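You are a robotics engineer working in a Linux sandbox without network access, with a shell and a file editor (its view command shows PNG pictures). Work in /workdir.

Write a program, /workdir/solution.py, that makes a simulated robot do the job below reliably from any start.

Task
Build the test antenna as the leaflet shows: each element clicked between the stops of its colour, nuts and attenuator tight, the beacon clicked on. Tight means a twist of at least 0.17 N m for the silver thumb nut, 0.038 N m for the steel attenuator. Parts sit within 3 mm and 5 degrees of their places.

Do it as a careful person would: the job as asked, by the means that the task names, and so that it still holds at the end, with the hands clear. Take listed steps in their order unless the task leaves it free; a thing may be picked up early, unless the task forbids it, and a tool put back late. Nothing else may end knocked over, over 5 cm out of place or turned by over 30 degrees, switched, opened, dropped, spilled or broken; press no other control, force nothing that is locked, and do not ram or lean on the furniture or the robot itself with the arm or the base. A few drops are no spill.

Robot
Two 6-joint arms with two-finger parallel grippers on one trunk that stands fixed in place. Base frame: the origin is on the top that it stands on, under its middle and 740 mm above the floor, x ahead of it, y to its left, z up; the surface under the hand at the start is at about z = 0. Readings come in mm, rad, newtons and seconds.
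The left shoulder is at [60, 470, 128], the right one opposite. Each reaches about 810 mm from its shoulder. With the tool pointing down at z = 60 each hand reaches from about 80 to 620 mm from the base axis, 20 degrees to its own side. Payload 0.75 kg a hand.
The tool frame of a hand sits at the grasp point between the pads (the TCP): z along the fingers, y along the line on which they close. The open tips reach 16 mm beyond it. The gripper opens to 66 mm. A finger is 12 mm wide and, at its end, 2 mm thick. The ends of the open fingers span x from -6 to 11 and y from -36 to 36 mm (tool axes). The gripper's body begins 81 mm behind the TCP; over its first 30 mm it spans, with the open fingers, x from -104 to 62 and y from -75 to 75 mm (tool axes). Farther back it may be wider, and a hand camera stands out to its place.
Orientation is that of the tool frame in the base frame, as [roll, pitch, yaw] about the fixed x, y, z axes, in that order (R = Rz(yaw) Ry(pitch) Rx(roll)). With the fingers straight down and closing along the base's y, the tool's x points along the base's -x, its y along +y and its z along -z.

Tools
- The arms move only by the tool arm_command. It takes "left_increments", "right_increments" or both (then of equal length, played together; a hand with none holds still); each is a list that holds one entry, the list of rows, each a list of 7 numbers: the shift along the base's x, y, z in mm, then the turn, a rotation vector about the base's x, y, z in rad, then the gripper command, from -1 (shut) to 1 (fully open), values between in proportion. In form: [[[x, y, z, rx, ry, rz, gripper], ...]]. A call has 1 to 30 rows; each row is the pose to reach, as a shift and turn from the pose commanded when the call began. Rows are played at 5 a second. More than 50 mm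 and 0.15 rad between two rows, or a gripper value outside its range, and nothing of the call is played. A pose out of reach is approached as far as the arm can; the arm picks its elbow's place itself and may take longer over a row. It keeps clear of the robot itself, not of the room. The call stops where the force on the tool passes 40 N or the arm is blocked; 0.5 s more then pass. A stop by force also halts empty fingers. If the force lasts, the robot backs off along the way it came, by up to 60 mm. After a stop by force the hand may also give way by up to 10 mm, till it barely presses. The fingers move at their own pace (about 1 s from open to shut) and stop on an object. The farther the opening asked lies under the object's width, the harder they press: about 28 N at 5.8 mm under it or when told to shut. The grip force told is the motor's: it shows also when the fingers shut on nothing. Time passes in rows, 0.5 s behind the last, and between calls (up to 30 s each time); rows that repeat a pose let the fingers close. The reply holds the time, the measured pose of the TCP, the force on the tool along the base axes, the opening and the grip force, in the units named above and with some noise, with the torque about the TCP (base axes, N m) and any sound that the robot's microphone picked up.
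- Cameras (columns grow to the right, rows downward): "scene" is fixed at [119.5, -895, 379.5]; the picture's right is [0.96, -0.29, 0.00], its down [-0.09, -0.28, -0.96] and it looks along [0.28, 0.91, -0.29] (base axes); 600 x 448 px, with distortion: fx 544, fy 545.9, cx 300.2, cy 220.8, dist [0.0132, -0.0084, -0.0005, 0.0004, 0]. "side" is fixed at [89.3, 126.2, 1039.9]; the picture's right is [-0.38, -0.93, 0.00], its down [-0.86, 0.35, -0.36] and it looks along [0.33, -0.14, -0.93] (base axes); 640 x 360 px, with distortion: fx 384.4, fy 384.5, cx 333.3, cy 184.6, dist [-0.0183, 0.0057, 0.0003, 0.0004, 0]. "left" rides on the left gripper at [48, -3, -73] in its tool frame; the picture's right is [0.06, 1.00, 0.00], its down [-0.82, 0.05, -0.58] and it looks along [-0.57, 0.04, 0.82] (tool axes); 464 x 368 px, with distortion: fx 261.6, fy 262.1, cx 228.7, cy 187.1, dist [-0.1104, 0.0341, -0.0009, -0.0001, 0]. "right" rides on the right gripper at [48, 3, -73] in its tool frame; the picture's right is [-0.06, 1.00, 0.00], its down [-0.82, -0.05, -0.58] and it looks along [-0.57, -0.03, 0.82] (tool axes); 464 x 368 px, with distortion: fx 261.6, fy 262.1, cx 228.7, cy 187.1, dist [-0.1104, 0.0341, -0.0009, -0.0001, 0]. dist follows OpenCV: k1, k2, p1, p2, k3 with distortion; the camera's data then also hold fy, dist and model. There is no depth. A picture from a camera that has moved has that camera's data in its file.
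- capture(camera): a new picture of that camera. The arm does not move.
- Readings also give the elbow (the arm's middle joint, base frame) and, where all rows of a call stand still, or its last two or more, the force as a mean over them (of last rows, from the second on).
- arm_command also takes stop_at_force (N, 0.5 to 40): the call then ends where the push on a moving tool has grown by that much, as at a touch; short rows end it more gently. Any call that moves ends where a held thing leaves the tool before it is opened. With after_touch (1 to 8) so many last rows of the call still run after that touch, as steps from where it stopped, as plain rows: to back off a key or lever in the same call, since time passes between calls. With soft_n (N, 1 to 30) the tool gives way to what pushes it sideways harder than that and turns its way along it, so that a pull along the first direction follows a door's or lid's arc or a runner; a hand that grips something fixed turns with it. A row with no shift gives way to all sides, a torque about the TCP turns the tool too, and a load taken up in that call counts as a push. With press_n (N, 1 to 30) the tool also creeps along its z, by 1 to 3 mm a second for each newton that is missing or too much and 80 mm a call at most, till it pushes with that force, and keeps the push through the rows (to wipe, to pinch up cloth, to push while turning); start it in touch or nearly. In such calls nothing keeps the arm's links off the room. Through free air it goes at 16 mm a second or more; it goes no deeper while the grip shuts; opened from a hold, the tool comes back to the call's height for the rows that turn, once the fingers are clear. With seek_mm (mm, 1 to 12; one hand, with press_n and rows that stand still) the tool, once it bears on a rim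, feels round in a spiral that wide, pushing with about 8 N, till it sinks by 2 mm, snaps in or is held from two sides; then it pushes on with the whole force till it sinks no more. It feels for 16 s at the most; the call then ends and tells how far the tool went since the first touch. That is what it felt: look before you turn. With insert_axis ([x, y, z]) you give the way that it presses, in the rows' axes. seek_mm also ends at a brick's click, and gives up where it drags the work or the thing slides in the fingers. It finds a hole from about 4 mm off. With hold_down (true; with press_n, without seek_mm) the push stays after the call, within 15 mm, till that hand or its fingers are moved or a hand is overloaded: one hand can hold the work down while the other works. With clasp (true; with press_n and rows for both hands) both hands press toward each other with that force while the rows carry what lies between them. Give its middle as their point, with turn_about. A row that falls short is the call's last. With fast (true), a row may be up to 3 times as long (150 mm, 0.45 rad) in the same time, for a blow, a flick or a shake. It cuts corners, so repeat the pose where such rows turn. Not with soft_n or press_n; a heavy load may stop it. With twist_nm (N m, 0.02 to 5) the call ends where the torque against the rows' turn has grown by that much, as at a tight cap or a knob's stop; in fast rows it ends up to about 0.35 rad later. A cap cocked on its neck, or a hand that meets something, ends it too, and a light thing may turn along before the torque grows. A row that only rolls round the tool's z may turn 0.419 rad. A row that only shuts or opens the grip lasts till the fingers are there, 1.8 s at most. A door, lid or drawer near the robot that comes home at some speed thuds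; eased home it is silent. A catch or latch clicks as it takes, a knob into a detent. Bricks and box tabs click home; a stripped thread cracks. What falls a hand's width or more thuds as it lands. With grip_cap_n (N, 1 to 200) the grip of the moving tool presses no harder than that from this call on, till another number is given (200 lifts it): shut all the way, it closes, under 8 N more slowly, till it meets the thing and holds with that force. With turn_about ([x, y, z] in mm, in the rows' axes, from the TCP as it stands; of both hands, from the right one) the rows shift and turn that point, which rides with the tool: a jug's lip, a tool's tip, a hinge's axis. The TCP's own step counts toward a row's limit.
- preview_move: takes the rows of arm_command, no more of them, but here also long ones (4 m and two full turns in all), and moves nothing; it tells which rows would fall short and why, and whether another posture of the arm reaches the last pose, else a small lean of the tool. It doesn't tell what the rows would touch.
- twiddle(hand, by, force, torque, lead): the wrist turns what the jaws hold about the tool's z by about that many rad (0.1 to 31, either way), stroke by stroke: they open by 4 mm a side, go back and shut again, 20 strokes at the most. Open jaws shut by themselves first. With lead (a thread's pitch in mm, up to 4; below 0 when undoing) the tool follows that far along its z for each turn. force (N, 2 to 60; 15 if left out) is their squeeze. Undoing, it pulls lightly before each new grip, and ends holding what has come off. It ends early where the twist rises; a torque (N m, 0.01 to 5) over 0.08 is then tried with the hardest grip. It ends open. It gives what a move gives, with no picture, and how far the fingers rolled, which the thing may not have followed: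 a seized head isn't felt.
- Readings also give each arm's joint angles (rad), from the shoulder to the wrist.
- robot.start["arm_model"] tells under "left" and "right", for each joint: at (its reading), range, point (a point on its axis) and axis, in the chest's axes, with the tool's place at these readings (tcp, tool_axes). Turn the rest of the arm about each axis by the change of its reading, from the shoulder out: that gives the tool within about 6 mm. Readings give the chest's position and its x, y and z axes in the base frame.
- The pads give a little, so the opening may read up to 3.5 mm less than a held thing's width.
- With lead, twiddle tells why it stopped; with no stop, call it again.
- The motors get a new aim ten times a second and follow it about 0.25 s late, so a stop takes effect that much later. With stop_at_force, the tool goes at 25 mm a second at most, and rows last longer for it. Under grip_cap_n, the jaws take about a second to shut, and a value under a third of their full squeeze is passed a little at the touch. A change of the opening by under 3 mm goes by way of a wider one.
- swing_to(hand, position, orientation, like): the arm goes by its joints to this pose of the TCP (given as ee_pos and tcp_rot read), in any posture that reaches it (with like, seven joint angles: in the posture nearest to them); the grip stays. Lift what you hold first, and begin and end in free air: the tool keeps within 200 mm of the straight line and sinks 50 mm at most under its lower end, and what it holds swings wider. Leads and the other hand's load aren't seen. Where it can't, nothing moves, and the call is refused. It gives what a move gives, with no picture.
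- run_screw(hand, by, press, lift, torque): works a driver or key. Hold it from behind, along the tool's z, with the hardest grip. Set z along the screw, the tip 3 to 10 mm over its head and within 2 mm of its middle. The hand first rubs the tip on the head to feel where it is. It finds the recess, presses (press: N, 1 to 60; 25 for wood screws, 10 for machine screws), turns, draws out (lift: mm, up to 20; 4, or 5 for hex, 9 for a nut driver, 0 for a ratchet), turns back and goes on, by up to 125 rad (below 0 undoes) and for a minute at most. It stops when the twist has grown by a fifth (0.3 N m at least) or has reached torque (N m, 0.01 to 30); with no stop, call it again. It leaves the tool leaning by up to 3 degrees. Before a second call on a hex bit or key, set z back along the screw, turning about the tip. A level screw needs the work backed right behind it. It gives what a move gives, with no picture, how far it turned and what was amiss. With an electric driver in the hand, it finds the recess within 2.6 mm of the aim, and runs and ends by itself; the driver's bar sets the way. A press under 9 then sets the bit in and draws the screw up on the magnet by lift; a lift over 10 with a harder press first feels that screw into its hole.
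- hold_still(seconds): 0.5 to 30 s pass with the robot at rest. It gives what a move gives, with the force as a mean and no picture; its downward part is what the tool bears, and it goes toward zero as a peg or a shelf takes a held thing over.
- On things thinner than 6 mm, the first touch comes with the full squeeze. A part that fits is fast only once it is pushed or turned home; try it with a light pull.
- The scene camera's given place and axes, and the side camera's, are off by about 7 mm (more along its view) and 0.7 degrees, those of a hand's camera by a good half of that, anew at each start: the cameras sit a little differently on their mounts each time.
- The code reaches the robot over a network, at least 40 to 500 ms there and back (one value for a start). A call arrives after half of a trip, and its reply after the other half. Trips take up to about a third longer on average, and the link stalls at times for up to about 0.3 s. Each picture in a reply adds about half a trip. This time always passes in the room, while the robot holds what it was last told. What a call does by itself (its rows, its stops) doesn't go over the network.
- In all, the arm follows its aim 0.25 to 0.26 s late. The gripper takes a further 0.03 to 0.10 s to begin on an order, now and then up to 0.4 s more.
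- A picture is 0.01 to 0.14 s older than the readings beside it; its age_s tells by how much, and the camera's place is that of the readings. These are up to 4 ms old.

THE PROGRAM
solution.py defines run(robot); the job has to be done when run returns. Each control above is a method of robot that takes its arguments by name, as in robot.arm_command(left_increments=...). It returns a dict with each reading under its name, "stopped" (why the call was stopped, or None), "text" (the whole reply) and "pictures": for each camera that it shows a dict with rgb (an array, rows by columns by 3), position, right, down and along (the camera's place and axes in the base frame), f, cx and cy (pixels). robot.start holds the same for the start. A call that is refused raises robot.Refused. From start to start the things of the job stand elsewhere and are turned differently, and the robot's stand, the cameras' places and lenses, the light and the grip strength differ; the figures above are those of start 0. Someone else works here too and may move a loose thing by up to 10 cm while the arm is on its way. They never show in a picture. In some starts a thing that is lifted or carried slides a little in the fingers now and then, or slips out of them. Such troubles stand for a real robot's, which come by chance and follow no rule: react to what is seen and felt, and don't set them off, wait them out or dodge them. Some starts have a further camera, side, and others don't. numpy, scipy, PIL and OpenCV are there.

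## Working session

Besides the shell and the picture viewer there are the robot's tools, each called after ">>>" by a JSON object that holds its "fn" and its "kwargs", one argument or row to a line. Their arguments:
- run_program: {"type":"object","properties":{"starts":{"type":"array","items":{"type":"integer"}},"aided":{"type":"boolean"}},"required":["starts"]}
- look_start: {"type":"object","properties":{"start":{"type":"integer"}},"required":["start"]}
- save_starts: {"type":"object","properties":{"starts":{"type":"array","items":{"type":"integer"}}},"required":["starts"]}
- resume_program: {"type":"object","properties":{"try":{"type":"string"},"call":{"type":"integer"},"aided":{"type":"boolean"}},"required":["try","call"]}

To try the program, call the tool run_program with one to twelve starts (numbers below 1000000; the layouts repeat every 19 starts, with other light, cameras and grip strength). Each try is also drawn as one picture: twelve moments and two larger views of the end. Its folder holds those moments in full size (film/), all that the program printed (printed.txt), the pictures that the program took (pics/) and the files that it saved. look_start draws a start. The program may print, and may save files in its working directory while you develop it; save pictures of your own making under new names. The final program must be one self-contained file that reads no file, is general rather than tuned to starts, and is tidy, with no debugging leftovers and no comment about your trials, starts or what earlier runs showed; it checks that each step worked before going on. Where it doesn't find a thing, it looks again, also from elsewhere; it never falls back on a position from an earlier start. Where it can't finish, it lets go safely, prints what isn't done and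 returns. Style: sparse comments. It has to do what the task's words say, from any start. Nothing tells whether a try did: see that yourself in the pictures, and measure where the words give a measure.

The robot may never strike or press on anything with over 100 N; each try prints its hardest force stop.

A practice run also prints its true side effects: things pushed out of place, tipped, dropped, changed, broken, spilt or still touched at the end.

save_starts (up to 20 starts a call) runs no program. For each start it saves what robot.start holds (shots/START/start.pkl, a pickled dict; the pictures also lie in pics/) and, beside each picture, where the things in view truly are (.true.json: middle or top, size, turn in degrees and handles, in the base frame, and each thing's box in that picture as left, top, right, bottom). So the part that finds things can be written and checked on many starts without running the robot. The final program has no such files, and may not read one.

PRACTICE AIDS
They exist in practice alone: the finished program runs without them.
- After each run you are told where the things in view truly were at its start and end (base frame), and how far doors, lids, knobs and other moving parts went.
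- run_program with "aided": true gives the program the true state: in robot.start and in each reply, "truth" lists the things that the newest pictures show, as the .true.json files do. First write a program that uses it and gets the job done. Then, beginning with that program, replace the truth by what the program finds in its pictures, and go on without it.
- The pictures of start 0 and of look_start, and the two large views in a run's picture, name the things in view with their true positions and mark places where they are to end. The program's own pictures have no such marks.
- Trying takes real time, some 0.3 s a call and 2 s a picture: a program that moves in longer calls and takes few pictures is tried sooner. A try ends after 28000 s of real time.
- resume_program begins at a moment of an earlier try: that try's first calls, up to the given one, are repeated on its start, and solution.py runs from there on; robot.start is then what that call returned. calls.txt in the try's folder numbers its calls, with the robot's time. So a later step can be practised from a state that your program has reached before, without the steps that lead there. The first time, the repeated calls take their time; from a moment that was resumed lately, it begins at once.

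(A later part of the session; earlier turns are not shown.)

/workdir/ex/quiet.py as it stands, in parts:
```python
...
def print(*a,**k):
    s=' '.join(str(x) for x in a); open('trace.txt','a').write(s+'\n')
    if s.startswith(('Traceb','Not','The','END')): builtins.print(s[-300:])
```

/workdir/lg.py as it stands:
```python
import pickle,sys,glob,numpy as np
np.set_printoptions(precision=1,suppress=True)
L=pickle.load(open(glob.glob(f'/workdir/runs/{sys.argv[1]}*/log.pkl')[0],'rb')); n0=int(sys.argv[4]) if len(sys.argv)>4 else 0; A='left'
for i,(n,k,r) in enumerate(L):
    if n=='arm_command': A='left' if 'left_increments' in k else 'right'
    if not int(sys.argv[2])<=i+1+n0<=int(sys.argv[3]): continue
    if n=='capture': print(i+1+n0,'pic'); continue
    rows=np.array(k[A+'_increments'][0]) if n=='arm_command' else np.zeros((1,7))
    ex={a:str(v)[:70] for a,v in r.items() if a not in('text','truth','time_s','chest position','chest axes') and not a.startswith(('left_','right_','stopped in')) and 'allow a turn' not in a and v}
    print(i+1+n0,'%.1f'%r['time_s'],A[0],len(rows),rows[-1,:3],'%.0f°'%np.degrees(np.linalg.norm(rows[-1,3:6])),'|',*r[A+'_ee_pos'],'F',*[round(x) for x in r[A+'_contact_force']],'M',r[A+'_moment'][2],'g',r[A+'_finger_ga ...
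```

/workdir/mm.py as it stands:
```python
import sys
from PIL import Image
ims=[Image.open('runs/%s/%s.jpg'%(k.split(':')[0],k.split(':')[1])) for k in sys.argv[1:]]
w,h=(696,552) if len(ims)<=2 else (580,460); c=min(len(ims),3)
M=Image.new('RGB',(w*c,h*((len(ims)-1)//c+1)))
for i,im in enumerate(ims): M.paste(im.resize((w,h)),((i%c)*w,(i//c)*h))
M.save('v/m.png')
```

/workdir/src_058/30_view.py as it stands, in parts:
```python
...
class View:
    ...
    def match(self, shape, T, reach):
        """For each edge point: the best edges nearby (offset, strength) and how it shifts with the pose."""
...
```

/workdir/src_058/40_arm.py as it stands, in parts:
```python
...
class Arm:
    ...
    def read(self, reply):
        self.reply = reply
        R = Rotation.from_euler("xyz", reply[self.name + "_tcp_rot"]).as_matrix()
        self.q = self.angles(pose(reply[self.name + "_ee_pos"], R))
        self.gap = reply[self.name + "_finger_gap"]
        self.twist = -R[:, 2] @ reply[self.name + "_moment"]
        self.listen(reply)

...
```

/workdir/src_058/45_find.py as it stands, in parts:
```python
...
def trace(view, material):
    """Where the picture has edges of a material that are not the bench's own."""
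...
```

View /workdir/runs/058_start320/film.png

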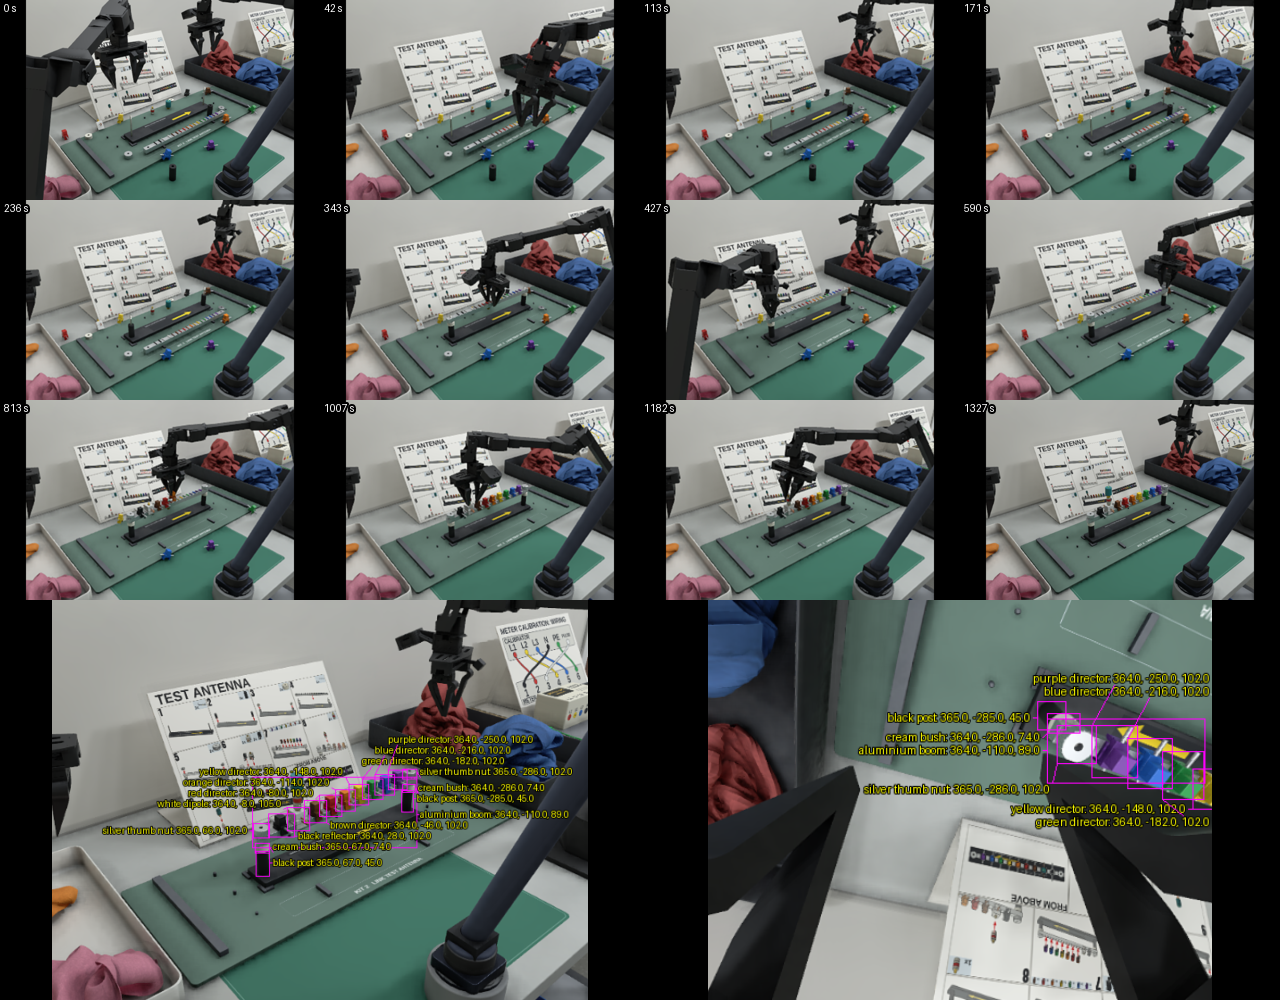

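```bash
cd /workdir && sed -n 100,175p runs/058_start301/trace.txt | cut -c1-110; python3 lg.py 058_start301 330 337 | cut -c1-220
```

```text
  269 centred 0.3,0.1,0.2 F -4,5,-4 M-0.00 q2.80 g 35.0 
  271 turn 1.0 False 0.2,0.3,5.5 F 2,-1,-2 M-0.04 q-1.15 g 23.0 
  278 centred 0.5,-0.0,-1.0 F 4,-6,2 M-0.02 q-0.45 g 35.0 
  281 turn 0.9 False 0.1,-1.6,3.5 F -2,2,9 M-0.06 q-0.60 g 22.4 
  282 turn 0.7 False -0.2,-1.6,3.6 F -1,-1,9 M-0.06 q-0.74 g 22.4 
  283 turn 0.6 False -0.4,-1.6,3.6 F -8,7,3 M-0.04 q-0.89 g 22.4 
  284 turn 0.4 False -0.6,-1.5,3.6 F -4,6,6 M-0.07 q-1.04 g 22.4 
  285 turn 0.3 False -0.8,-1.5,3.5 F -2,1,9 M-0.04 q-1.18 g 22.4 
  286 turn 0.1 False -1.1,-1.6,3.6 F -6,7,5 M-0.05 q-1.33 g 22.4 
  287 turn -0.0 False -1.3,-1.4,3.5 F -6,8,2 M-0.07 q-1.48 g 22.4 
  288 turn -0.2 False -1.4,-1.3,3.5 F -0,1,11 M-0.08 q-1.62 g 22.4 
  289 turn -0.3 False -1.4,-1.1,3.4 F -1,1,10 M-0.06 q-1.77 g 22.4 
  298 centred 0.1,0.3,0.1 F 0,-0,-0 M0.01 q-0.45 g 34.5 
  301 turn -0.4 False 0.4,-1.9,4.0 F 0,-1,9 M-0.07 q-0.59 g 23.8 
  302 turn -0.6 False 0.2,-1.9,4.0 F -2,2,8 M-0.03 q-0.74 g 23.8 
  303 turn -0.7 False -0.0,-1.9,4.0 F -4,4,5 M-0.03 q-0.88 g 23.8 
  304 turn -0.9 False -0.4,-1.8,3.8 F -5,6,5 M-0.06 q-1.03 g 23.8 
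  305 turn -1.0 False -0.6,-1.8,3.7 F 1,-2,11 M-0.05 q-1.17 g 23.8 
  306 turn -1.2 False -0.7,-1.7,3.6 F -1,1,10 M-0.02 q-1.31 g 23.8 
  307 turn -1.3 False -0.8,-1.6,3.5 F -3,4,8 M-0.05 q-1.46 g 23.8 
  308 turn -1.5 False -1.0,-1.3,3.4 F -7,9,1 M-0.03 q-1.61 g 23.8 
  309 turn -1.6 False -1.0,-1.2,3.3 F -7,9,4 M-0.05 q-1.75 g 23.8 
  321 centred 0.4,0.8,-0.0 F 8,-10,1 M0.02 q-0.44 g 34.6 
  324 turn -1.7 False 0.4,-0.5,3.5 F -2,3,4 M-0.05 q-0.59 g 23.9 
  325 turn -1.9 False 0.2,-0.5,2.6 F -0,-3,7 M-0.02 q-0.73 g 23.9 
  326 turn -2.0 False 0.2,-0.6,1.7 F -4,5,2 M-0.06 q-0.88 g 23.9 
  327 turn -2.2 False 0.2,-0.4,0.5 F 1,-1,8 M0.01 q-1.03 g 22.3 
  328 turn -2.3 False 0.1,-0.4,0.1 F -6,8,1 M-0.07 q-1.17 g 22.3 
  329 turn -2.5 False 0.1,-0.4,0.1 F -5,7,2 M-0.10 q-1.31 g 22.3 
  330 turn -2.6 False 0.4,-0.2,0.1 F -1,2,4 M-0.29 q-1.43 g 22.6 
  331 turn -2.7 False 1.7,0.3,0.1 F -3,4,2 M-0.35 q-1.55 g 22.3 
Trouble: the hand fell short of its aim
Trouble: the hand fell short of its aim
  338 sight 0.83 -0.4,-0.6,-5.4 r -0.3,0.0,-0.0
Trouble: the nut is no longer where it was
  343 in place 0.77 [364. 175.  96.] T1
  345 sight 0.83 -0.2,0.1,-0.7 r -0.1,0.0,-0.0
  350 centred -0.2,-0.2,-0.9 F 3,-3,0 M0.02 q-0.45 g 34.6 
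  353 turn -2.9 False 0.3,-1.0,2.7 F -4,5,2 M-0.06 q-0.60 g 24.0 
  354 turn -3.0 False 0.1,-1.0,2.7 F -1,2,7 M-0.06 q-0.75 g 24.0 
  355 turn -3.2 False 0.0,-1.0,2.6 F -3,4,5 M-0.01 q-0.90 g 24.0 
  356 turn -3.3 False -0.2,-1.1,2.0 F 2,-4,12 M-0.03 q-1.05 g 23.7 
  357 turn -3.5 False -0.4,-1.0,1.9 F -1,1,8 M-0.02 q-1.20 g 23.7 
  358 turn -3.6 False -0.8,-1.1,1.6 F -2,3,4 M-0.04 q-1.35 g 23.6 
  359 turn -3.8 False -1.3,-1.2,0.8 F -3,3,5 M-0.05 q-1.50 g 23.6 
  360 turn -3.9 False -3.1,-2.1,0.5 F -2,2,9 M-0.02 q-1.65 g 22.6 
  361 turn -4.1 False -3.5,-1.8,0.5 F -2,2,9 M-0.10 q-1.79 g 22.6 
  373 centred -0.0,1.8,-0.6 F -1,2,-1 M0.01 q-0.44 g 34.5 
  376 turn -4.2 False 0.4,0.6,3.5 F -5,6,3 M-0.04 q-0.59 g 22.3 
  377 turn -4.4 False 0.5,0.6,3.5 F -5,7,3 M-0.05 q-0.74 g 22.3 
  378 turn -4.5 False 0.6,0.6,3.4 F -2,2,5 M-0.03 q-0.89 g 22.3 
  379 turn -4.7 False 0.6,0.6,3.4 F 0,-2,8 M-0.04 q-1.04 g 22.3 
  380 turn -4.8 False 0.6,0.6,3.5 F -0,-0,8 M-0.02 q-1.19 g 22.3 
  381 turn -5.0 False 0.6,0.5,3.5 F -3,2,3 M-0.04 q-1.34 g 22.3 
  382 turn -5.1 False 0.7,0.5,3.4 F 1,-2,9 M-0.07 q-1.49 g 22.3 
  383 turn -5.3 False 0.8,0.5,3.3 F -2,1,6 M-0.05 q-1.64 g 22.3 
  384 turn -5.4 False 0.9,0.3,3.2 F 1,-1,10 M-0.02 q-1.79 g 22.3 
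  388 centred -0.2,-0.3,-0.8 F 4,-6,2 M-0.03 q-0.45 g 34.1 
  391 turn -5.6 False 0.5,-1.1,3.0 F 2,-3,12 M-0.10 q-0.59 g 24.0 
  392 turn -5.7 False 0.5,-1.1,2.9 F 0,-0,9 M-0.12 q-0.74 g 24.0 
  393 turn -5.8 False 0.4,-1.1,2.9 F -5,7,1 M-0.19 q-0.88 g 24.0 
  394 turn -6.0 False 0.2,-0.9,2.3 F 1,-2,7 M-0.16 q-1.02 g 24.1 
  395 turn -6.1 False -0.5,-1.6,2.0 F -2,3,6 M-0.12 q-1.16 g 24.1 
  396 turn -6.3 False -0.7,-2.1,1.6 F -4,4,4 M-0.01 q-1.31 g 23.2 
  397 turn -6.4 False -1.7,-2.1,1.2 F -6,6,3 M-0.13 q-1.46 g 22.6 
  398 turn -6.6 False -2.2,-2.1,1.2 F -2,2,9 M-0.32 q-1.59 g 22.6 
  399 turn -6.7 False -2.6,-1.6,0.7 F -1,2,8 M-0.31 q-1.72 g 22.9 
  403 confirm 0.89 -0.1,-0.6,-0.1 r -1.2,0.3,-0.1
403 t681 carry nut True right p0 c0.9/0.5 o18 [ 301. -218.   12.] [ 365. -179.   99.]
  406 sight 0.79 0.7,0.3,-0.1 r 0.0,-0.0,-0.0
  408 sight 0.85 0.2,0.2,-0.0 r -0.0,-0.0,0.0
  411 grip 0.9,-1.0,1.4 F -2,-1,0 M0.03 q-0.03 g 22.3 
  414 hold 0.70 -0.4,-0.1,-0.2 r -0.4,-0.5,-0.0
  414 aim 0.48 0.0,-0.3,-0.0 r 0.0,-0.0,-0.0
  417 over -0.3,0.0,12.0 F 5,2,-0 M-0.00 q-1.05 g 22.3 
  418 lower 8 0.3,-0.0,8.0 F 1,0,3 M-0.01 q-1.04 g 22.3 
330 573.6 l 5 [-0.  0. -0.] 8° | 364.7 61.5 111.0 F -1 2 4 M 0.29 g 22.6 24.3 
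331 575.3 l 5 [ 0.3  0.2 -0. ] 7° | 365.9 62.0 111.1 F -3 4 2 M 0.35 g 22.3 24.1 
332 576.7 l 3 [ 1.7 -0.2 13.5] 3° | 366.2 62.3 111.4 F -1 0 -2 M 0.01 g 34.5 0.0 
333 579.1 l 9 [0.4 0.4 0.2] 202° | 350.0 52.8 113.3 F -9 0 0 M -0.14 g 41.6 0.1 
334 581.0 l 6 [ 1.1  1.1 44.4] 1° | 367.3 61.4 149.1 F -2 1 -4 M -0.03 g 42.7 0.1 
335 582.1 l 2 [23.7 28.3 -9.9] 3° | 389.5 87.6 137.7 F 8 -11 2 M -0.01 g 42.7 0.0 
336 584.0 l 6 [-2.1  0.1 42.2] 1° | 389.0 89.9 177.4 F -1 1 -4 M -0.02 g 42.7 0.0 
337 585.3 l 3 [-13.8  -8.4 -50.3] 4° | 377.2 84.4 142.2 F 4 -5 3 M 0.01 g 42.7 0.0 
```

```bash
cd /workdir && python3 lg.py 058_start301 321 331 | cut -c1-120; python3 lg.py 058_start301 388 402 | cut -c1-120; cat > nz.py <<'E'
import sys,glob,re
for run in sys.argv[1:]:
  for d in sorted(glob.glob(f'runs/{run}_*')):
    L=open(d+'/trace.txt').read().split('\n'); out=[];seq=[];kind=None;prev=''
    for l in L:
        m=re.match(r'\d+ t\d+ carry (\w+)',l)
        if m: kind=m.group(1)
        m=re.match(r'\s+\d+ turn (\S+) \w+ (\S+) .* M(\S+) q(\S+) g (\S+)',l)
        if m: seq.append((float(m.group(1)),float(m.group(2).split(',')[2]),-float(m.group(3)),float(m.group(5))))
        elif seq and ' turn ' in prev and 'centred' not in l:
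            if kind=='nut': out.append('[%.1f] '%seq[-1][0]+' '.join('%.2f/z%.1f/g%.1f'%(s[2],s[1],s[3]) for s in seq[-3:]))
            seq=[]
        prev=l
    print(d[-3:],' | '.join(out))
E
python3 nz.py 049 058
```

```text
321 556.5 l 1 [-0.  -0.2  0. ] 0° | 364.9 61.3 115.3 F 8 -10 1 M -0.02 g 34.6 0.0 
322 558.8 l 3 [ 0.5 -0.3 -6.3] 1° | 364.7 61.2 114.6 F -3 4 0 M -0.02 g 24.6 5.9 
323 561.5 l 10 [ -0.7   0.5 -14.1] 1° | 364.7 61.2 114.5 F 1 0 8 M 0.0 g 23.9 22.4 
324 563.2 l 5 [-0.   0.  -0.1] 9° | 364.7 61.2 114.4 F -2 3 4 M 0.05 g 23.9 23.0 
325 564.9 l 5 [-0.   0.  -0.1] 8° | 364.5 61.2 113.5 F 0 -3 7 M 0.02 g 23.9 22.1 
326 566.5 l 5 [-0.2  0.  -0.9] 8° | 364.5 61.1 112.6 F -4 5 2 M 0.06 g 23.9 22.2 
327 568.7 l 5 [-0.  -0.1 -0.9] 8° | 364.5 61.3 111.4 F 1 -1 8 M -0.01 g 22.3 23.8 
328 570.3 l 5 [-0.   0.2 -1.2] 9° | 364.4 61.3 111.0 F -6 8 1 M 0.07 g 22.3 23.4 
329 572.0 l 5 [-0.1  0.  -0.4] 8° | 364.4 61.3 111.0 F -5 7 2 M 0.1 g 22.3 23.6 
330 573.6 l 5 [-0.  0. -0.] 8° | 364.7 61.5 111.0 F -1 2 4 M 0.29 g 22.6 24.3 
331 575.3 l 5 [ 0.3  0.2 -0. ] 7° | 365.9 62.0 111.1 F -3 4 2 M 0.35 g 22.3 24.1 
388 654.5 l 1 [-1.1 -1.   0.2] 0° | 363.4 60.0 114.6 F 4 -6 2 M 0.03 g 34.1 0.1 
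389 656.5 l 3 [ 1.1  1.3 -0.8] 0° | 364.0 60.4 114.1 F 6 -6 5 M 0.05 g 24.2 5.9 
390 659.2 l 10 [  0.1   1.1 -14. ] 2° | 364.0 60.4 114.0 F -1 2 9 M 0.04 g 24.0 22.9 
391 660.8 l 5 [-0.   0.  -0.1] 9° | 363.9 60.3 114.0 F 2 -3 12 M 0.1 g 24.0 23.2 
392 662.7 l 5 [-0.1 -0.1 -0. ] 8° | 363.8 60.3 113.9 F 0 0 9 M 0.12 g 24.0 22.9 
393 664.3 l 5 [-0.1  0.  -0.1] 8° | 363.7 60.3 113.9 F -5 7 1 M 0.19 g 24.0 23.1 
394 666.1 l 5 [-0.1  0.  -0. ] 8° | 363.6 60.5 113.3 F 1 -2 7 M 0.16 g 24.1 23.7 
395 667.9 l 5 [-0.1  0.2 -0.6] 8° | 362.9 59.8 113.0 F -2 3 6 M 0.12 g 24.1 23.5 
396 669.8 l 5 [-0.7 -0.7 -0.3] 8° | 362.7 59.3 112.6 F -4 4 4 M 0.01 g 23.2 22.1 
397 671.4 l 5 [-0.2 -0.5 -0.4] 9° | 361.8 59.3 112.2 F -6 6 3 M 0.13 g 22.6 20.5 
398 673.0 l 5 [-0.9  0.  -0.4] 8° | 361.4 59.3 112.1 F -2 2 9 M 0.32 g 22.6 20.6 
399 674.7 l 5 [-0.4  0.  -0.1] 8° | 361.1 59.8 111.6 F -1 2 8 M 0.31 g 22.9 20.7 
400 676.1 l 3 [ 0.2 -0.2 12.9] 2° | 361.1 59.3 111.4 F 4 -7 2 M -0.04 g 34.9 0.0 
401 678.7 l 10 [ 0.1 -0.4 -0.2] 211° | 349.8 53.9 114.2 F -4 -4 6 M -0.21 g 41.2 0.0 
402 680.6 l 6 [14.2 24.6 33.7] 2° | 374.8 81.5 137.8 F 9 -10 1 M 0.02 g 42.7 0.1 
285 [0.2] 0.16/z3.2/g23.7 0.23/z3.2/g23.7 0.28/z3.2/g23.7 | [-1.1] 0.16/z3.3/g24.0 0.24/z3.3/g24.0 0.29/z3.4/g24.0
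286 [-1.2] 0.19/z4.6/g22.0 0.23/z4.5/g22.0 0.32/z4.4/g22.0 | [0.0] 0.16/z3.7/g23.7 0.25/z3.6/g23.7 0.36/z3.6/g23.7
287 [0.3] 0.17/z3.7/g22.4 0.25/z3.7/g22.4 0.28/z3.8/g22.5 | [-1.4] 0.01/z1.8/g23.3 0.24/z1.7/g22.4 0.30/z1.7/g22.4
288 [-2.5] 0.22/z3.8/g22.7 0.35/z3.6/g22.7 0.25/z3.4/g23.1 | [0.2] 0.18/z5.4/g22.7 0.26/z5.4/g22.7 0.31/z5.5/g22.6
289 [-0.9] -0.02/z3.0/g22.8 0.24/z2.7/g22.1 0.39/z2.7/g22.2 | [-0.4] 0.21/z4.7/g21.8 0.31/z4.7/g21.8 0.32/z4.6/g21.9
290 [-0.2] 0.16/z5.1/g23.7 0.27/z5.2/g23.7 0.33/z5.1/g23.7 | [-0.1] 0.21/z3.7/g22.8 0.30/z3.7/g22.8 0.36/z3.7/g22.8
291 [-1.8] 0.11/z3.1/g23.7 0.37/z6.6/g22.4 0.44/z6.6/g22.2 | [-1.4] 0.19/z4.5/g23.6 0.22/z4.5/g23.6 0.28/z4.3/g24.1
292 [0.1] 0.19/z3.6/g23.0 0.32/z3.5/g23.1 0.30/z3.4/g23.6 | [0.1] 0.19/z4.2/g22.6 0.28/z4.4/g22.6 0.32/z4.3/g22.6
293 [-0.1] 0.13/z4.8/g23.7 0.26/z4.7/g23.7 0.27/z4.2/g23.9 | [-1.4] 0.20/z2.6/g22.2 0.27/z2.5/g22.0 0.36/z2.4/g22.0
294 [-1.2] 0.18/z3.6/g22.3 0.26/z3.6/g22.3 0.33/z3.5/g22.3 | [-0.4] 0.14/z2.9/g23.4 0.28/z2.9/g23.4 0.35/z2.8/g23.4
295 [-1.4] 0.20/z3.2/g22.1 0.26/z3.4/g22.1 0.38/z3.3/g22.4 | [-1.5] 0.12/z2.5/g21.9 0.34/z2.4/g22.3 0.40/z2.3/g22.3
296 [0.2] 0.14/z4.0/g23.4 0.22/z3.9/g23.4 0.25/z3.8/g23.5 | [0.1] 0.20/z4.5/g22.5 0.25/z4.6/g22.5 0.35/z4.6/g22.5
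297 [0.2] 0.16/z3.7/g23.6 0.25/z3.7/g23.6 0.31/z3.6/g23.6 | [-1.7] 0.21/z2.9/g22.2 0.26/z2.9/g22.2 0.39/z2.8/g22.4
298 [-1.6] 0.14/z5.2/g22.4 0.23/z5.2/g22.4 0.28/z5.2/g22.4 | [-1.1] 0.22/z4.5/g22.3 0.34/z4.5/g22.3 0.42/z4.4/g22.3
299 [-1.2] 0.11/z4.4/g22.6 0.25/z4.4/g22.6 0.32/z4.4/g22.6 | [0.2] 0.13/z4.9/g23.6 0.22/z4.8/g23.6 0.24/z4.8/g23.6
300 [-1.2] 0.06/z2.3/g22.5 0.28/z2.2/g22.4 0.36/z2.1/g22.5 | [-1.0] 0.21/z4.3/g23.5 0.31/z4.4/g23.5 0.25/z4.1/g24.0
301 [-2.7] 0.10/z0.1/g22.3 0.29/z0.1/g22.6 0.35/z0.1/g22.3 | [-6.7] 0.13/z1.2/g22.6 0.32/z1.2/g22.6 0.31/z0.7/g22.9 | [-0.4] 0.19/z5.0/g22.3 0.24/z5.0/g22.3 0.28/z5.0/g22.3
302 [-0.1] 0.21/z3.7/g23.2 0.31/z3.6/g23.2 0.36/z3.6/g23.2 | [-0.4] 0.20/z4.5/g22.0 0.23/z4.5/g22.0 0.32/z4.5/g22.0
303 [-0.1] 0.17/z7.3/g22.4 0.27/z7.2/g22.4 0.31/z7.1/g22.4 | [0.2] 0.12/z4.8/g22.1 0.23/z4.8/g22.1 0.30/z4.7/g22.1
304 [0.2] 0.14/z4.7/g23.3 0.22/z4.7/g23.3 0.32/z4.6/g23.3 | [-1.3] 0.16/z3.0/g23.6 0.32/z3.0/g23.6 0.32/z3.0/g23.6
305 [-1.2] 0.18/z5.2/g22.5 0.25/z5.1/g22.5 0.29/z5.1/g22.5 | [0.0] 0.21/z5.5/g23.5 0.26/z5.5/g23.5 0.29/z5.2/g23.5
306 [-1.4] -0.00/z2.0/g22.5 0.24/z2.0/g22.5 0.35/z1.9/g22.3 | [-0.4] 0.20/z3.5/g22.4 0.25/z3.4/g22.3 0.33/z3.3/g22.4
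311 [-1.8] 0.14/z4.1/g24.0 0.30/z4.4/g22.8 0.31/z4.2/g23.6 | [0.2] 0.18/z5.4/g23.0 0.23/z5.2/g23.0 0.34/z5.1/g23.0
320 [-0.1] 0.20/z2.4/g22.2 0.26/z2.5/g22.2 0.32/z2.5/g22.2 | [-0.2] 0.19/z3.4/g22.0 0.26/z3.4/g22.0 0.37/z3.3/g22.0
```

```bash
cd /workdir && cat el.py; python3 el.py 058; for d in runs/058_*; do echo "== $d"; grep -h -B2 -A1 "HEARD.*pop" $d/trace.txt | grep -v "^--" | cut -c1-100; done
```

```text
import glob,re,pickle,sys,numpy as np
Y0=[-60,40,-110,-60,-60,-10,-60,-60,40,40,-60,-60,-10,40,40,-60,-110,-110,-110]
rows=[]
for d in sorted(g for r in sys.argv[1:] for g in glob.glob(f'runs/{r}_start*')):
    T=open(d+'/trace.txt').read()
    m=re.search(r'carry attenuator True (\w+)',T)
    if not m: continue
    A=m.group(1); L=pickle.load(open(d+'/log.pkl','rb')); t=T[m.start():]
    c=[(int(a),[float(x) for x in b.split(',')]) for a,b in re.findall(r'(\d+) centred (\S+)',t)]
    tu=np.array([[float(x) for x in b.split(',')] for b in re.findall(r'\d+ turn \S+ \w+ (\S+)',t)])
    e=np.median([L[n-1][2][A+'_joint angles'][3]-0.196 for n,_ in c]); C=np.array([b for _,b in c])
    rows.append((e,d[-3:],A[0],Y0[int(d.split('start')[1])%19],len(re.findall('HEARD.*pop',t)),len(c),np.sqrt((C**2).mean(0)).round(1),tu.std(0).round(1)))
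for r in sorted(rows,key=lambda r:r[0]): print('e%.2f'%r[0],*r[1:])
e0.74 303 r -110 2 9 [0.2 0.2 1. ] [0.6 0.8 2. ]
e0.75 306 r -110 1 8 [0.7 0.3 1.2] [0.7 0.6 1.4]
e0.76 302 r -110 3 9 [0.5 0.4 0.8] [0.4 0.5 1.9]
e0.78 301 r -110 1 10 [0.3 0.2 1. ] [0.6 1.3 1.6]
e0.79 320 r -110 4 10 [0.2 0.2 1.2] [0.4 0.8 2.5]
e0.93 300 l -60 2 7 [0.2 0.2 1.5] [0.4 0.7 2.3]
e0.95 304 l -60 1 6 [0.4 0.2 0.9] [0.5 1.1 2.3]
e0.97 311 l -60 2 6 [0.4 0.4 1.9] [1.1 1.8 4.3]
e0.98 297 l -10 0 6 [0.3 0.2 0.8] [0.2 0.7 1.3]
e1.16 299 l 40 0 6 [0.4 0.6 0.8] [0.3 0.5 2. ]
e1.17 298 l 40 2 7 [0.3 0.2 0.7] [0.3 0.6 1.1]
e1.19 305 l 40 2 7 [0.3 0.3 1.2] [0.3 0.6 1.8]
== runs/058_start297
== runs/058_start298
  684 turn 3.5 False -0.0,-0.2,13.4 F 1,-2,6 M0.00 q-2.80 g 13.7 
  688 centred 0.1,0.0,-0.7 F -4,4,-5 M0.02 q2.36 g 23.7 
   HEARD 689 pop
  689 turn 3.5 False 0.5,-1.2,16.9 F 4,-5,3 M0.04 q2.36 g 13.3 pop
  705 sight 0.65 0.4,-0.1,-1.0 r -0.2,0.0,-0.0
  711 centred -0.1,-0.1,0.6 F 4,-5,-1 M0.02 q2.36 g 23.8 
   HEARD 713 pop
   STOP 713 stopped in row 22 (left hand): the held thing left the tool; the commanded pose is now t
== runs/058_start299
== runs/058_start300
  703 turn 8.2 False 0.6,-0.3,12.3 F -0,0,2 M-0.05 q-2.79 g 13.8 
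  710 centred -0.3,0.1,1.8 F 7,-11,2 M-0.01 q2.53 g 23.9 
   HEARD 711 pop
  711 turn 8.2 False -0.5,0.1,19.1 F 4,-6,1 M-0.01 q2.52 g 13.9 pop
  744 turn 2.8 False -0.2,-0.4,15.1 F -4,4,-0 M-0.03 q-2.79 g 14.3 
  748 centred -0.1,-0.1,-1.9 F 0,-0,-1 M-0.01 q2.53 g 23.4 
   HEARD 750 pop
  750 turn 1.0 False -0.6,0.3,12.0 F 2,-1,2 M0.01 q0.68 g 14.1 pop
== runs/058_start301
  827 turn 1.0 False -0.9,0.1,11.4 F 5,8,5 M-0.05 q1.82 g 15.4 
  840 centred 0.4,0.3,-1.4 F 9,15,3 M-0.05 q-0.81 g 23.7 
   HEARD 842 pop
  842 turn 1.0 False -1.6,3.6,12.9 F 8,12,16 M-0.01 q-0.81 g 12.7 pop
== runs/058_start302
  650 bear 7 -0.5,0.2,1.4 F 8,12,17 M0.04 q-2.17 g 12.3 
  663 centred 1.0,0.5,1.1 F 2,2,0 M-0.02 q-0.60 g 23.4 
   HEARD 665 pop
  665 turn 21.3 False 1.0,0.7,18.1 F 1,1,3 M-0.05 q2.17 g 14.4 pop
  670 sight 0.77 0.6,-0.1,0.4 r 0.1,-0.5,-0.2
  674 grip 0.5,0.1,3.4 F -9,-13,-2 M0.02 q-2.16 g 21.0 popsnap
   HEARD 675 pop
  675 lower 0 0.1,-0.2,1.8 F -7,-12,0 M-0.04 q-2.16 g 21.0 pop
  751 turn 1.0 False 0.3,0.3,16.4 F 2,4,5 M-0.00 q2.75 g 14.0 
  764 centred -0.4,-0.7,0.6 F -0,-0,1 M0.03 q-0.80 g 23.1 
   HEARD 766 pop
  766 turn 1.0 False 0.3,1.0,14.0 F 7,13,16 M0.04 q-0.80 g 12.6 pop
== runs/058_start303
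  649 turn 14.1 False -0.1,0.2,12.8 F 2,5,4 M0.00 q2.75 g 14.1 
  653 centred -0.2,0.0,0.8 F 4,8,-2 M0.01 q-0.59 g 23.2 
   HEARD 655 pop
  655 turn 11.4 False -1.2,-0.7,17.0 F -3,-5,0 M-0.02 q2.11 g 14.3 pop
  670 sight 0.66 0.0,-0.1,-1.5 r 0.1,-0.1,0.0
  679 centred -0.2,0.3,0.1 F -4,-6,-3 M0.01 q-0.55 g 23.9 
   HEARD 680 pop
  680 turn 11.4 False -1.2,0.4,16.5 F -4,-7,0 M-0.00 q-0.55 g 13.6 pop
== runs/058_start304
  692 bear 5 0.0,0.3,1.8 F -8,11,1 M-0.03 q-2.24 g 12.2 
  696 centred 0.2,0.2,0.9 F 0,1,-2 M0.03 q2.47 g 23.2 
   HEARD 699 pop
  699 turn 18.8 False 0.9,0.4,15.1 F -1,2,2 M0.02 q-2.81 g 12.6 pop
== runs/058_start305
  695 over -1.2,0.5,9.2 F 2,-4,-1 M0.03 q0.78 g 12.8 snap
  696 lower 3 -0.5,1.0,4.1 F 2,-3,4 M-0.04 q0.77 g 12.8 
   HEARD 697 pop
  698 bear 5 -0.3,0.2,1.2 F -2,2,5 M-0.02 q0.77 g 12.8 pop
  729 sight 0.65 -0.3,-0.2,1.8 r -0.1,-0.0,-0.0
  738 centred 0.5,0.2,1.2 F -6,5,-4 M0.01 q2.36 g 23.4 
   HEARD 741 pop
  741 turn 19.0 False 0.7,-0.7,16.4 F 1,-2,4 M-0.01 q-2.79 g 13.5 pop
== runs/058_start306
  616 hold 0.89 0.1,-0.1,-0.3 r -0.2,-0.9,-0.0
  616 aim 0.88 1.9,0.1,-0.1 r -0.0,-0.1,-0.2
   HEARD 622 pop
  622 over -0.3,-0.3,7.8 F -6,-10,-6 M0.01 q-2.18 g 12.9 snappop
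== runs/058_start311
  843 turn 13.4 False 0.7,-0.7,14.6 F 2,-3,4 M-0.00 q-2.79 g 14.0 
  850 centred -0.2,0.1,-0.4 F 8,-12,2 M0.03 q2.56 g 24.0 
   HEARD 853 pop
  853 turn 8.1 False -0.1,0.6,14.0 F -5,8,0 M-0.01 q-2.79 g 14.1 pop
  867 sight 0.67 -0.0,0.4,-1.1 r -0.1,-0.1,0.0
  876 centred 0.2,0.2,-0.2 F 6,-7,4 M0.02 q2.56 g 24.1 
   HEARD 878 pop
  878 turn 5.3 False -0.2,0.4,13.9 F -2,1,1 M-0.06 q-0.24 g 13.8 pop
== runs/058_start320
  602 over 0.2,0.3,10.3 F -3,-3,-2 M0.03 q-2.17 g 12.5 snap
  603 lower 3 -0.6,-0.8,4.7 F 11,17,6 M0.03 q-2.17 g 12.5 
   HEARD 604 pop
  605 bear 5 -1.0,-0.4,1.5 F 5,10,13 M0.01 q-2.18 g 12.5 pop
  629 sight 0.64 0.9,0.2,0.4 r -0.0,0.1,0.0
  633 centred 0.1,-0.2,-0.2 F -2,-5,-3 M0.00 q-0.61 g 23.4 
   HEARD 635 pop
  635 turn 21.3 False -0.1,0.0,15.5 F -6,-10,0 M-0.03 q2.16 g 14.8 pop
  676 turn 14.5 False 0.1,1.2,14.9 F -2,-4,-1 M-0.02 q2.77 g 14.3 
  684 centred 0.2,0.2,0.5 F -2,-3,-2 M-0.01 q-0.64 g 23.5 
   HEARD 686 pop
  686 turn 11.8 False 1.1,2.6,17.6 F 3,4,5 M-0.01 q2.13 g 15.0 pop
  781 over -0.3,-0.2,12.1 F -4,-6,-1 M-0.05 q-2.14 g 20.1 
  782 lower 2 0.2,0.4,2.9 F 9,16,5 M-0.02 q-2.12 g 20.1 
   HEARD 783 snap, pop
  783 bear 4 1.7,0.6,-1.0 F 3,5,7 M-0.03 q-2.12 g 20.1 snap, pop
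```

```bash
cd /workdir && grep -n -B32 -A14 "doesn't go on" runs/058_start311/trace.txt | cut -c1-105 | head -70; grep -B3 -A4 "no longer" runs/058_start{298,306,311}/trace.txt -h | cut -c1-110;  grep -B3 -A4 "yellow element is no longer" runs/058_start301/trace.txt -h | cut -c1-110
```

```text
272-  647 bear 10 0.2,-0.1,3.5 F 0,1,9 M0.04 q-2.27 g 12.9 
273-  648 stir 0 0.3,0.1,3.6 F 10,10,5 M-0.03 q-2.27 g 12.9 
274-  649 bear 14 0.2,0.0,3.4 F -0,-1,12 M-0.00 q-2.27 g 12.9 
275-  650 stir 0 0.2,-0.3,3.7 F 10,10,4 M0.01 q-2.27 g 12.9 
276-  651 bear 18 0.0,-0.2,3.4 F -0,-1,16 M-0.02 q-2.27 g 12.9 
277-  652 stir 0 0.4,0.2,3.5 F 8,8,4 M-0.03 q-2.27 g 12.9 
278-  654 hold 0.51 -0.1,-0.0,0.1 r -0.0,-0.4,-0.1
279-  654 aim 0.89 -0.2,0.0,0.2 r -0.0,-0.0,0.1
280-  658 over 0.3,-0.0,11.3 F -8,-7,-3 M0.03 q-2.27 g 12.9 
281-  659 lower 2 -0.2,-0.4,5.4 F 7,8,2 M-0.02 q-2.26 g 12.9 
282-  660 bear 4 -0.1,-0.3,3.7 F -0,-2,2 M0.03 q-2.26 g 12.9 
283-  661 bear 7 -0.1,-0.1,3.4 F 2,2,11 M-0.04 q-2.26 g 12.9 
284-  662 stir 0 -0.0,-0.0,3.6 F 10,9,4 M-0.06 q-2.26 g 12.9 
285-  663 bear 10 -0.1,-0.1,3.3 F 3,4,13 M-0.02 q-2.26 g 12.9 
286-  664 stir 0 0.1,-0.0,3.5 F 9,10,4 M-0.01 q-2.26 g 12.9 
287-  665 bear 14 -0.1,-0.0,3.4 F -1,-3,11 M0.03 q-2.26 g 12.9 
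288-  666 stir 0 0.1,-0.1,3.5 F 8,8,5 M-0.03 q-2.26 g 12.9 
289-  667 bear 18 -0.1,-0.2,3.2 F 4,4,18 M-0.00 q-2.26 g 12.9 
290-  668 stir 0 0.2,-0.1,3.5 F 8,10,4 M-0.04 q-2.26 g 12.9 
291-  670 hold 0.54 -0.3,0.0,0.5 r 0.0,-0.2,-0.1
292-  670 aim 0.88 -0.3,0.0,0.1 r -0.0,-0.0,0.2
293-  673 over 0.3,-0.2,12.8 F -7,-8,-3 M-0.00 q-2.26 g 12.9 
294-  674 lower 2 -0.2,-0.2,2.8 F 6,6,13 M0.03 q-2.26 g 12.9 
295-  675 bear 4 -0.1,-0.1,2.9 F 0,-0,6 M0.01 q-2.26 g 12.9 
296-  676 bear 7 -0.1,0.0,2.7 F 5,6,15 M0.01 q-2.26 g 12.9 
297-  677 stir 0 -0.1,-0.2,2.9 F 10,9,4 M-0.02 q-2.26 g 12.9 
298-  678 bear 10 -0.2,-0.2,2.7 F 0,1,11 M-0.01 q-2.26 g 12.9 
299-  679 stir 0 -0.1,-0.2,2.9 F 10,9,4 M0.00 q-2.26 g 12.9 
300-  680 bear 14 -0.2,-0.2,2.7 F 0,2,15 M-0.05 q-2.26 g 12.9 
301-  681 stir 0 0.1,0.1,2.9 F 8,10,5 M-0.06 q-2.26 g 12.9 
302-  682 bear 18 -0.1,-0.1,2.6 F 5,4,20 M-0.03 q-2.26 g 12.9 
303-  683 stir 0 -0.0,-0.3,3.0 F 9,11,3 M0.01 q-2.26 g 12.9 
304:Trouble: the yellow element doesn't go on
305-  688 hold 0.54 -0.1,-0.0,-0.1 r 0.0,-0.6,0.5
306-  690 down -0.1,-1.0,4.5 F -0,-2,15 M-0.02 q1.07 g 12.9 
307-  693 sight 0.74 -1.7,-0.8,0.1 r 0.0,0.1,-0.6
308-694 t1212 carry yellow True right p0 c0.4/1.5 o18 [267. -24.  27.] [365. -38. 104.]
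309-  696 sight 0.74 0.1,0.1,0.2 r 0.1,0.1,-0.4
310-  698 sight 0.83 -0.2,-0.4,0.1 r -0.0,0.0,-0.7
311-  700 grip 0.3,-0.3,0.1 F 2,2,1 M-0.04 q1.09 g 12.9 
312-  704 hold 0.88 0.0,0.0,-0.5 r 0.6,0.2,1.2
313-  704 aim 0.87 -0.2,0.0,0.5 r -0.0,-0.1,0.2
314-  706 over 0.2,-0.2,12.7 F -7,-9,-3 M0.02 q-2.29 g 12.9 
315-  707 lower 2 -0.2,0.3,2.2 F 2,3,5 M-0.00 q-2.29 g 12.9 
316-  708 bear 4 -0.1,0.2,-0.1 F 0,-0,1 M0.03 q-2.29 g 12.9 snap
317-  711 confirm 0.85 -0.1,0.1,0.2 r 0.8,-0.4,0.7
318-711 t1238 carry green True right p0 c0.4/1.5 o18 [ 421. -257.   27.] [365. -72. 104.]
  175 confirm 0.90 0.2,0.3,-0.2 r -0.4,-0.1,0.0
175 t324 carry nut True left p0 c1.0/0.9 o18 [309. 229.  12.] [364. 174.  99.]
  177 sight 0.02 -0.5,1.3,-0.0 r -0.0,-0.0,-0.0
Trouble: the nut is no longer where it was
  189 found nut 0.88 [258. 212.   8.] T0
189 t350 carry nut True left p0 c0.9/0.9 o18 [256. 214.  12.] [364. 174.  99.]
  191 sight 0.81 -0.1,0.3,-0.3 r 0.0,0.0,-0.0
  193 sight 0.81 0.2,0.2,0.1 r 0.1,-0.0,0.0
--
  111 confirm 0.72 0.3,0.9,0.3 r -0.0,0.8,-0.0
111 t222 carry bush True left p0 c2.0/0.7 o18 [113.  67.   3.] [365. 176.  71.]
  114 sight 0.00 0.4,0.1,0.0 r -0.0,0.0,0.0
Trouble: the bush is no longer where it was
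  122 found bush 0.86 [176.  65.   0.] T0
122 t250 carry bush True left p0 c1.8/0.7 o18 [176.  65.   3.] [365. 176.  71.]
  125 sight 0.85 -0.4,-0.6,-0.3 r -0.1,0.0,0.0
  127 sight 0.88 0.0,0.2,-0.3 r 0.0,-0.0,-0.0
--
  525 confirm 0.82 -0.3,-0.4,0.4 r -1.0,-1.0,-0.4
525 t868 carry red False left p90 c2.5/1.0 o18 [197. 246.   7.] [169. 205.   6.]
  527 sight 0.00 -0.6,0.0,0.0 r 0.0,-0.0,0.3
Trouble: the red element is no longer where it was
  540 found red 0.76 [131. 260.   8.] T94
540 t912 carry red False left p55 c4.6/1.9 o18 [107. 257.   5.] [132. 125.  24.]
  543 sight 0.68 0.1,-0.0,0.1 r -0.6,-1.3,0.5
  545 sight 0.67 0.1,0.5,0.0 r 0.3,-0.5,0.1
  638 hold 0.72 -0.6,0.1,-0.0 r -1.1,-0.4,0.8
  640 down -0.5,2.0,0.3 F -3,-8,3 M0.03 q1.50 g 13.1 snap
  643 sight 0.33 -3.5,3.9,-0.3 r -0.1,-0.1,10.0
Trouble: the yellow element is no longer where it was
  656 found yellow 0.79 [260. 130.  11.] T19
656 t1086 carry yellow True right p12 c1.1/2.0 o18 [260. 136.  30.] [365. -38. 106.]
  658 sight 0.76 0.0,-0.0,0.6 r 0.3,0.1,0.3
  660 sight 0.74 -0.1,-0.1,0.6 r 0.2,0.3,0.5
```

```bash
cd /workdir && grep -A7 "carry yellow" runs/058_start311/trace.txt | head -9| cut -c1-105; python3 lg.py 058_start311 614 624 | cut -c1-120; grep -h " grip " runs/0{46,49,58}_*/trace.txt | python3 -c "
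import sys,numpy as np
a=np.array([[float(x) for x in l.split()[2].split(',')] for l in sys.stdin]); print(len(a)); print(np.percentile(a,[0,0.5,1,5,25,50,75,95,99,100],axis=0).round(1))"
```

```text
600 t1011 carry yellow False left p0 c0.4/0.4 o18 [508. 266.  24.] [254. 109.  38.]
  604 sight 0.81 -0.2,-0.3,0.2 r 0.2,-0.1,0.3
  606 sight 0.82 -0.0,-0.0,0.3 r 0.2,-0.1,-0.0
  608 grip -0.2,-0.6,1.6 F 3,-1,1 M0.06 q2.11 g 12.9 snap
  612 hold 0.87 0.2,0.1,-1.1 r 0.1,-0.7,-0.0
  614 down 0.4,-0.3,1.1 F 1,-2,10 M-0.01 q-1.76 g 12.9 snap
  617 sight 0.45 2.3,-1.1,-0.0 r 0.1,0.2,5.8
617 t1047 carry yellow True right p0 c0.7/1.5 o18 [256. 108.  33.] [365. -38. 104.]
  620 sight 0.53 -1.0,1.0,-0.2 r -0.2,0.1,-6.1
614 1044.0 l 2 [-0.1  0.  -5.7] 0° | 245.8 43.3 59.1 F 1 -2 10 M 0.01 g 12.9 23.2 
615 1045.5 l 3 [ 2.6 -3.2 13.8] 2° | 245.7 43.4 59.3 F -1 2 -2 M 0.01 g 32.1 0.1 
616 1046.9 l 4 [-1.5 -1.3 47.4] 2° | 244.8 43.8 93.4 F 0 1 -5 M 0.02 g 32.1 0.2 
617 pic
618 1053.3 l 24 [113.9 334.2 115.1] 146° | 364.4 369.6 224.5 F 8 -3 2 M -0.03 g 66.1 0.1 
619 1057.6 r 17 [ -81.9  427.5 -121.9] 94° | 261.8 37.6 87.3 F 7 18 2 M -0.02 g 31.8 0.1 
620 pic
621 1058.7 r 1 [ -0.1  -0.6 -42.8] 7° | 262.2 38.2 68.4 F 1 4 4 M 0.04 g 31.8 0.0 
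622 pic
623 1060.0 r 3 [ 1.8  0.4 -2.8] 2° | 261.7 37.2 52.5 F 5 12 2 M -0.03 g 31.8 0.1 
624 1061.6 r 3 [-0.4  1.5  1.6] 1° | 261.7 37.2 53.0 F -4 -9 0 M -0.03 g 12.9 22.5 
842
[[-2.1 -2.6 -6.4]
 [-1.5 -1.9 -2.7]
 [-1.4 -1.6 -1.7]
 [-1.  -1.1 -0.8]
 [-0.4 -0.4  0. ]
 [-0.1  0.   0.7]
 [ 0.4  0.4  1.4]
 [ 0.9  0.9  2.2]
 [ 1.4  1.5  3.8]
 [ 2.9  2.5 10.9]]
```

```bash
cd /workdir && grep -A9 "617 t1047" runs/058_start311/trace.txt | cut -c1-100; ls runs/058_start311/d06[12]*; python3 mm.py 058_start311:d0617_sight 058_start311:d0622_sight 058_start311:d0654_hold 058_start301:d0643_sight; grep -h " grip " runs/0{46,49,58}_*/trace.txt -H | awk '{split($4,a,","); if (a[3]<-2.2||a[3]>3.5) print}' | cut -c1-110
```

```text
617 t1047 carry yellow True right p0 c0.7/1.5 o18 [256. 108.  33.] [365. -38. 104.]
  620 sight 0.53 -1.0,1.0,-0.2 r -0.2,0.1,-6.1
  622 sight 0.50 0.1,-0.2,-0.1 r 0.1,0.1,0.8
  624 grip 0.0,-0.5,0.2 F -4,-9,-0 M0.03 q2.57 g 12.9 snap
  628 hold 0.54 0.1,0.0,0.2 r -0.0,1.4,-0.3
  628 aim 0.88 -0.1,0.3,0.3 r -0.0,-0.0,0.1
  629 over 0.4,0.1,14.4 F -8,-9,-4 M0.05 q-2.27 g 12.9 snap
  630 lower 2 0.1,-0.0,3.6 F 6,7,15 M-0.02 q-2.27 g 12.9 
  631 bear 4 0.2,0.1,3.8 F -2,-2,6 M-0.00 q-2.27 g 12.9 
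  632 bear 7 0.3,-0.2,3.8 F 3,3,10 M0.01 q-2.27 g 12.9 
runs/058_start311/d0612_hold.jpg
runs/058_start311/d0617_sight.jpg
runs/058_start311/d0620_sight.jpg
runs/058_start311/d0622_sight.jpg
runs/058_start311/d0628_aim.jpg
runs/058_start311/d0628_hold.jpg
runs/046_start249/trace.txt:  563 grip -0.6,-2.4,-3.7 F 2,14,0 M-0.01 q0.21 g 13.4 snap
runs/046_start252/trace.txt:  594 grip 0.3,-0.2,4.9 F 3,10,2 M0.01 q0.06 g 13.0 snap
runs/046_start256/trace.txt:  558 grip -1.1,1.6,-5.0 F 2,-2,-0 M0.02 q-1.18 g 13.1 snap
runs/046_start256/trace.txt:  801 grip 2.9,-2.5,10.9 F -0,0,1 M0.02 q-1.09 g 20.5 
runs/046_start260/trace.txt:  781 grip 0.3,-0.2,5.7 F -9,-8,-0 M-0.04 q1.70 g 20.8 snap
runs/046_start268/trace.txt:  628 grip 1.0,0.2,4.5 F 1,2,0 M-0.04 q-2.18 g 20.6 popsnap
runs/046_start284/trace.txt:  61 grip -0.0,0.4,4.1 F -7,8,-3 M0.02 q-2.74 g 18.4 
runs/049_start286/trace.txt:  557 grip -2.1,-1.6,-6.4 F 15,14,2 M0.00 q2.42 g 13.5 snap
runs/049_start286/trace.txt:  828 grip 0.0,-0.3,3.9 F -11,10,-0 M-0.02 q-1.13 g 19.9 
runs/049_start287/trace.txt:  502 grip 0.4,0.4,-2.5 F 3,8,-0 M0.02 q2.74 g 13.3 snap
runs/049_start288/trace.txt:  613 grip 0.6,1.4,4.7 F 1,-0,-0 M-0.03 q1.58 g 12.9 snap
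runs/049_start290/trace.txt:  477 grip -1.5,-2.6,-2.7 F 3,2,-0 M0.00 q-1.12 g 13.2 snap
runs/049_start294/trace.txt:  516 grip 0.0,0.1,-2.8 F 5,-5,0 M0.00 q-1.18 g 13.3 snap
runs/049_start295/trace.txt:  675 grip 1.3,-0.9,3.7 F 11,-6,2 M0.03 q2.59 g 12.9 snap
runs/058_start302/trace.txt:  523 grip 1.2,2.5,4.5 F -3,-9,-0 M0.05 q-0.18 g 12.9 snap
runs/058_start305/trace.txt:  101 grip 1.2,-1.2,5.3 F -12,10,0 M0.00 q-2.49 g 17.4 
runs/058_start306/trace.txt:  521 grip -0.1,0.3,3.7 F -2,-6,-0 M-0.02 q2.75 g 12.8 snap
```

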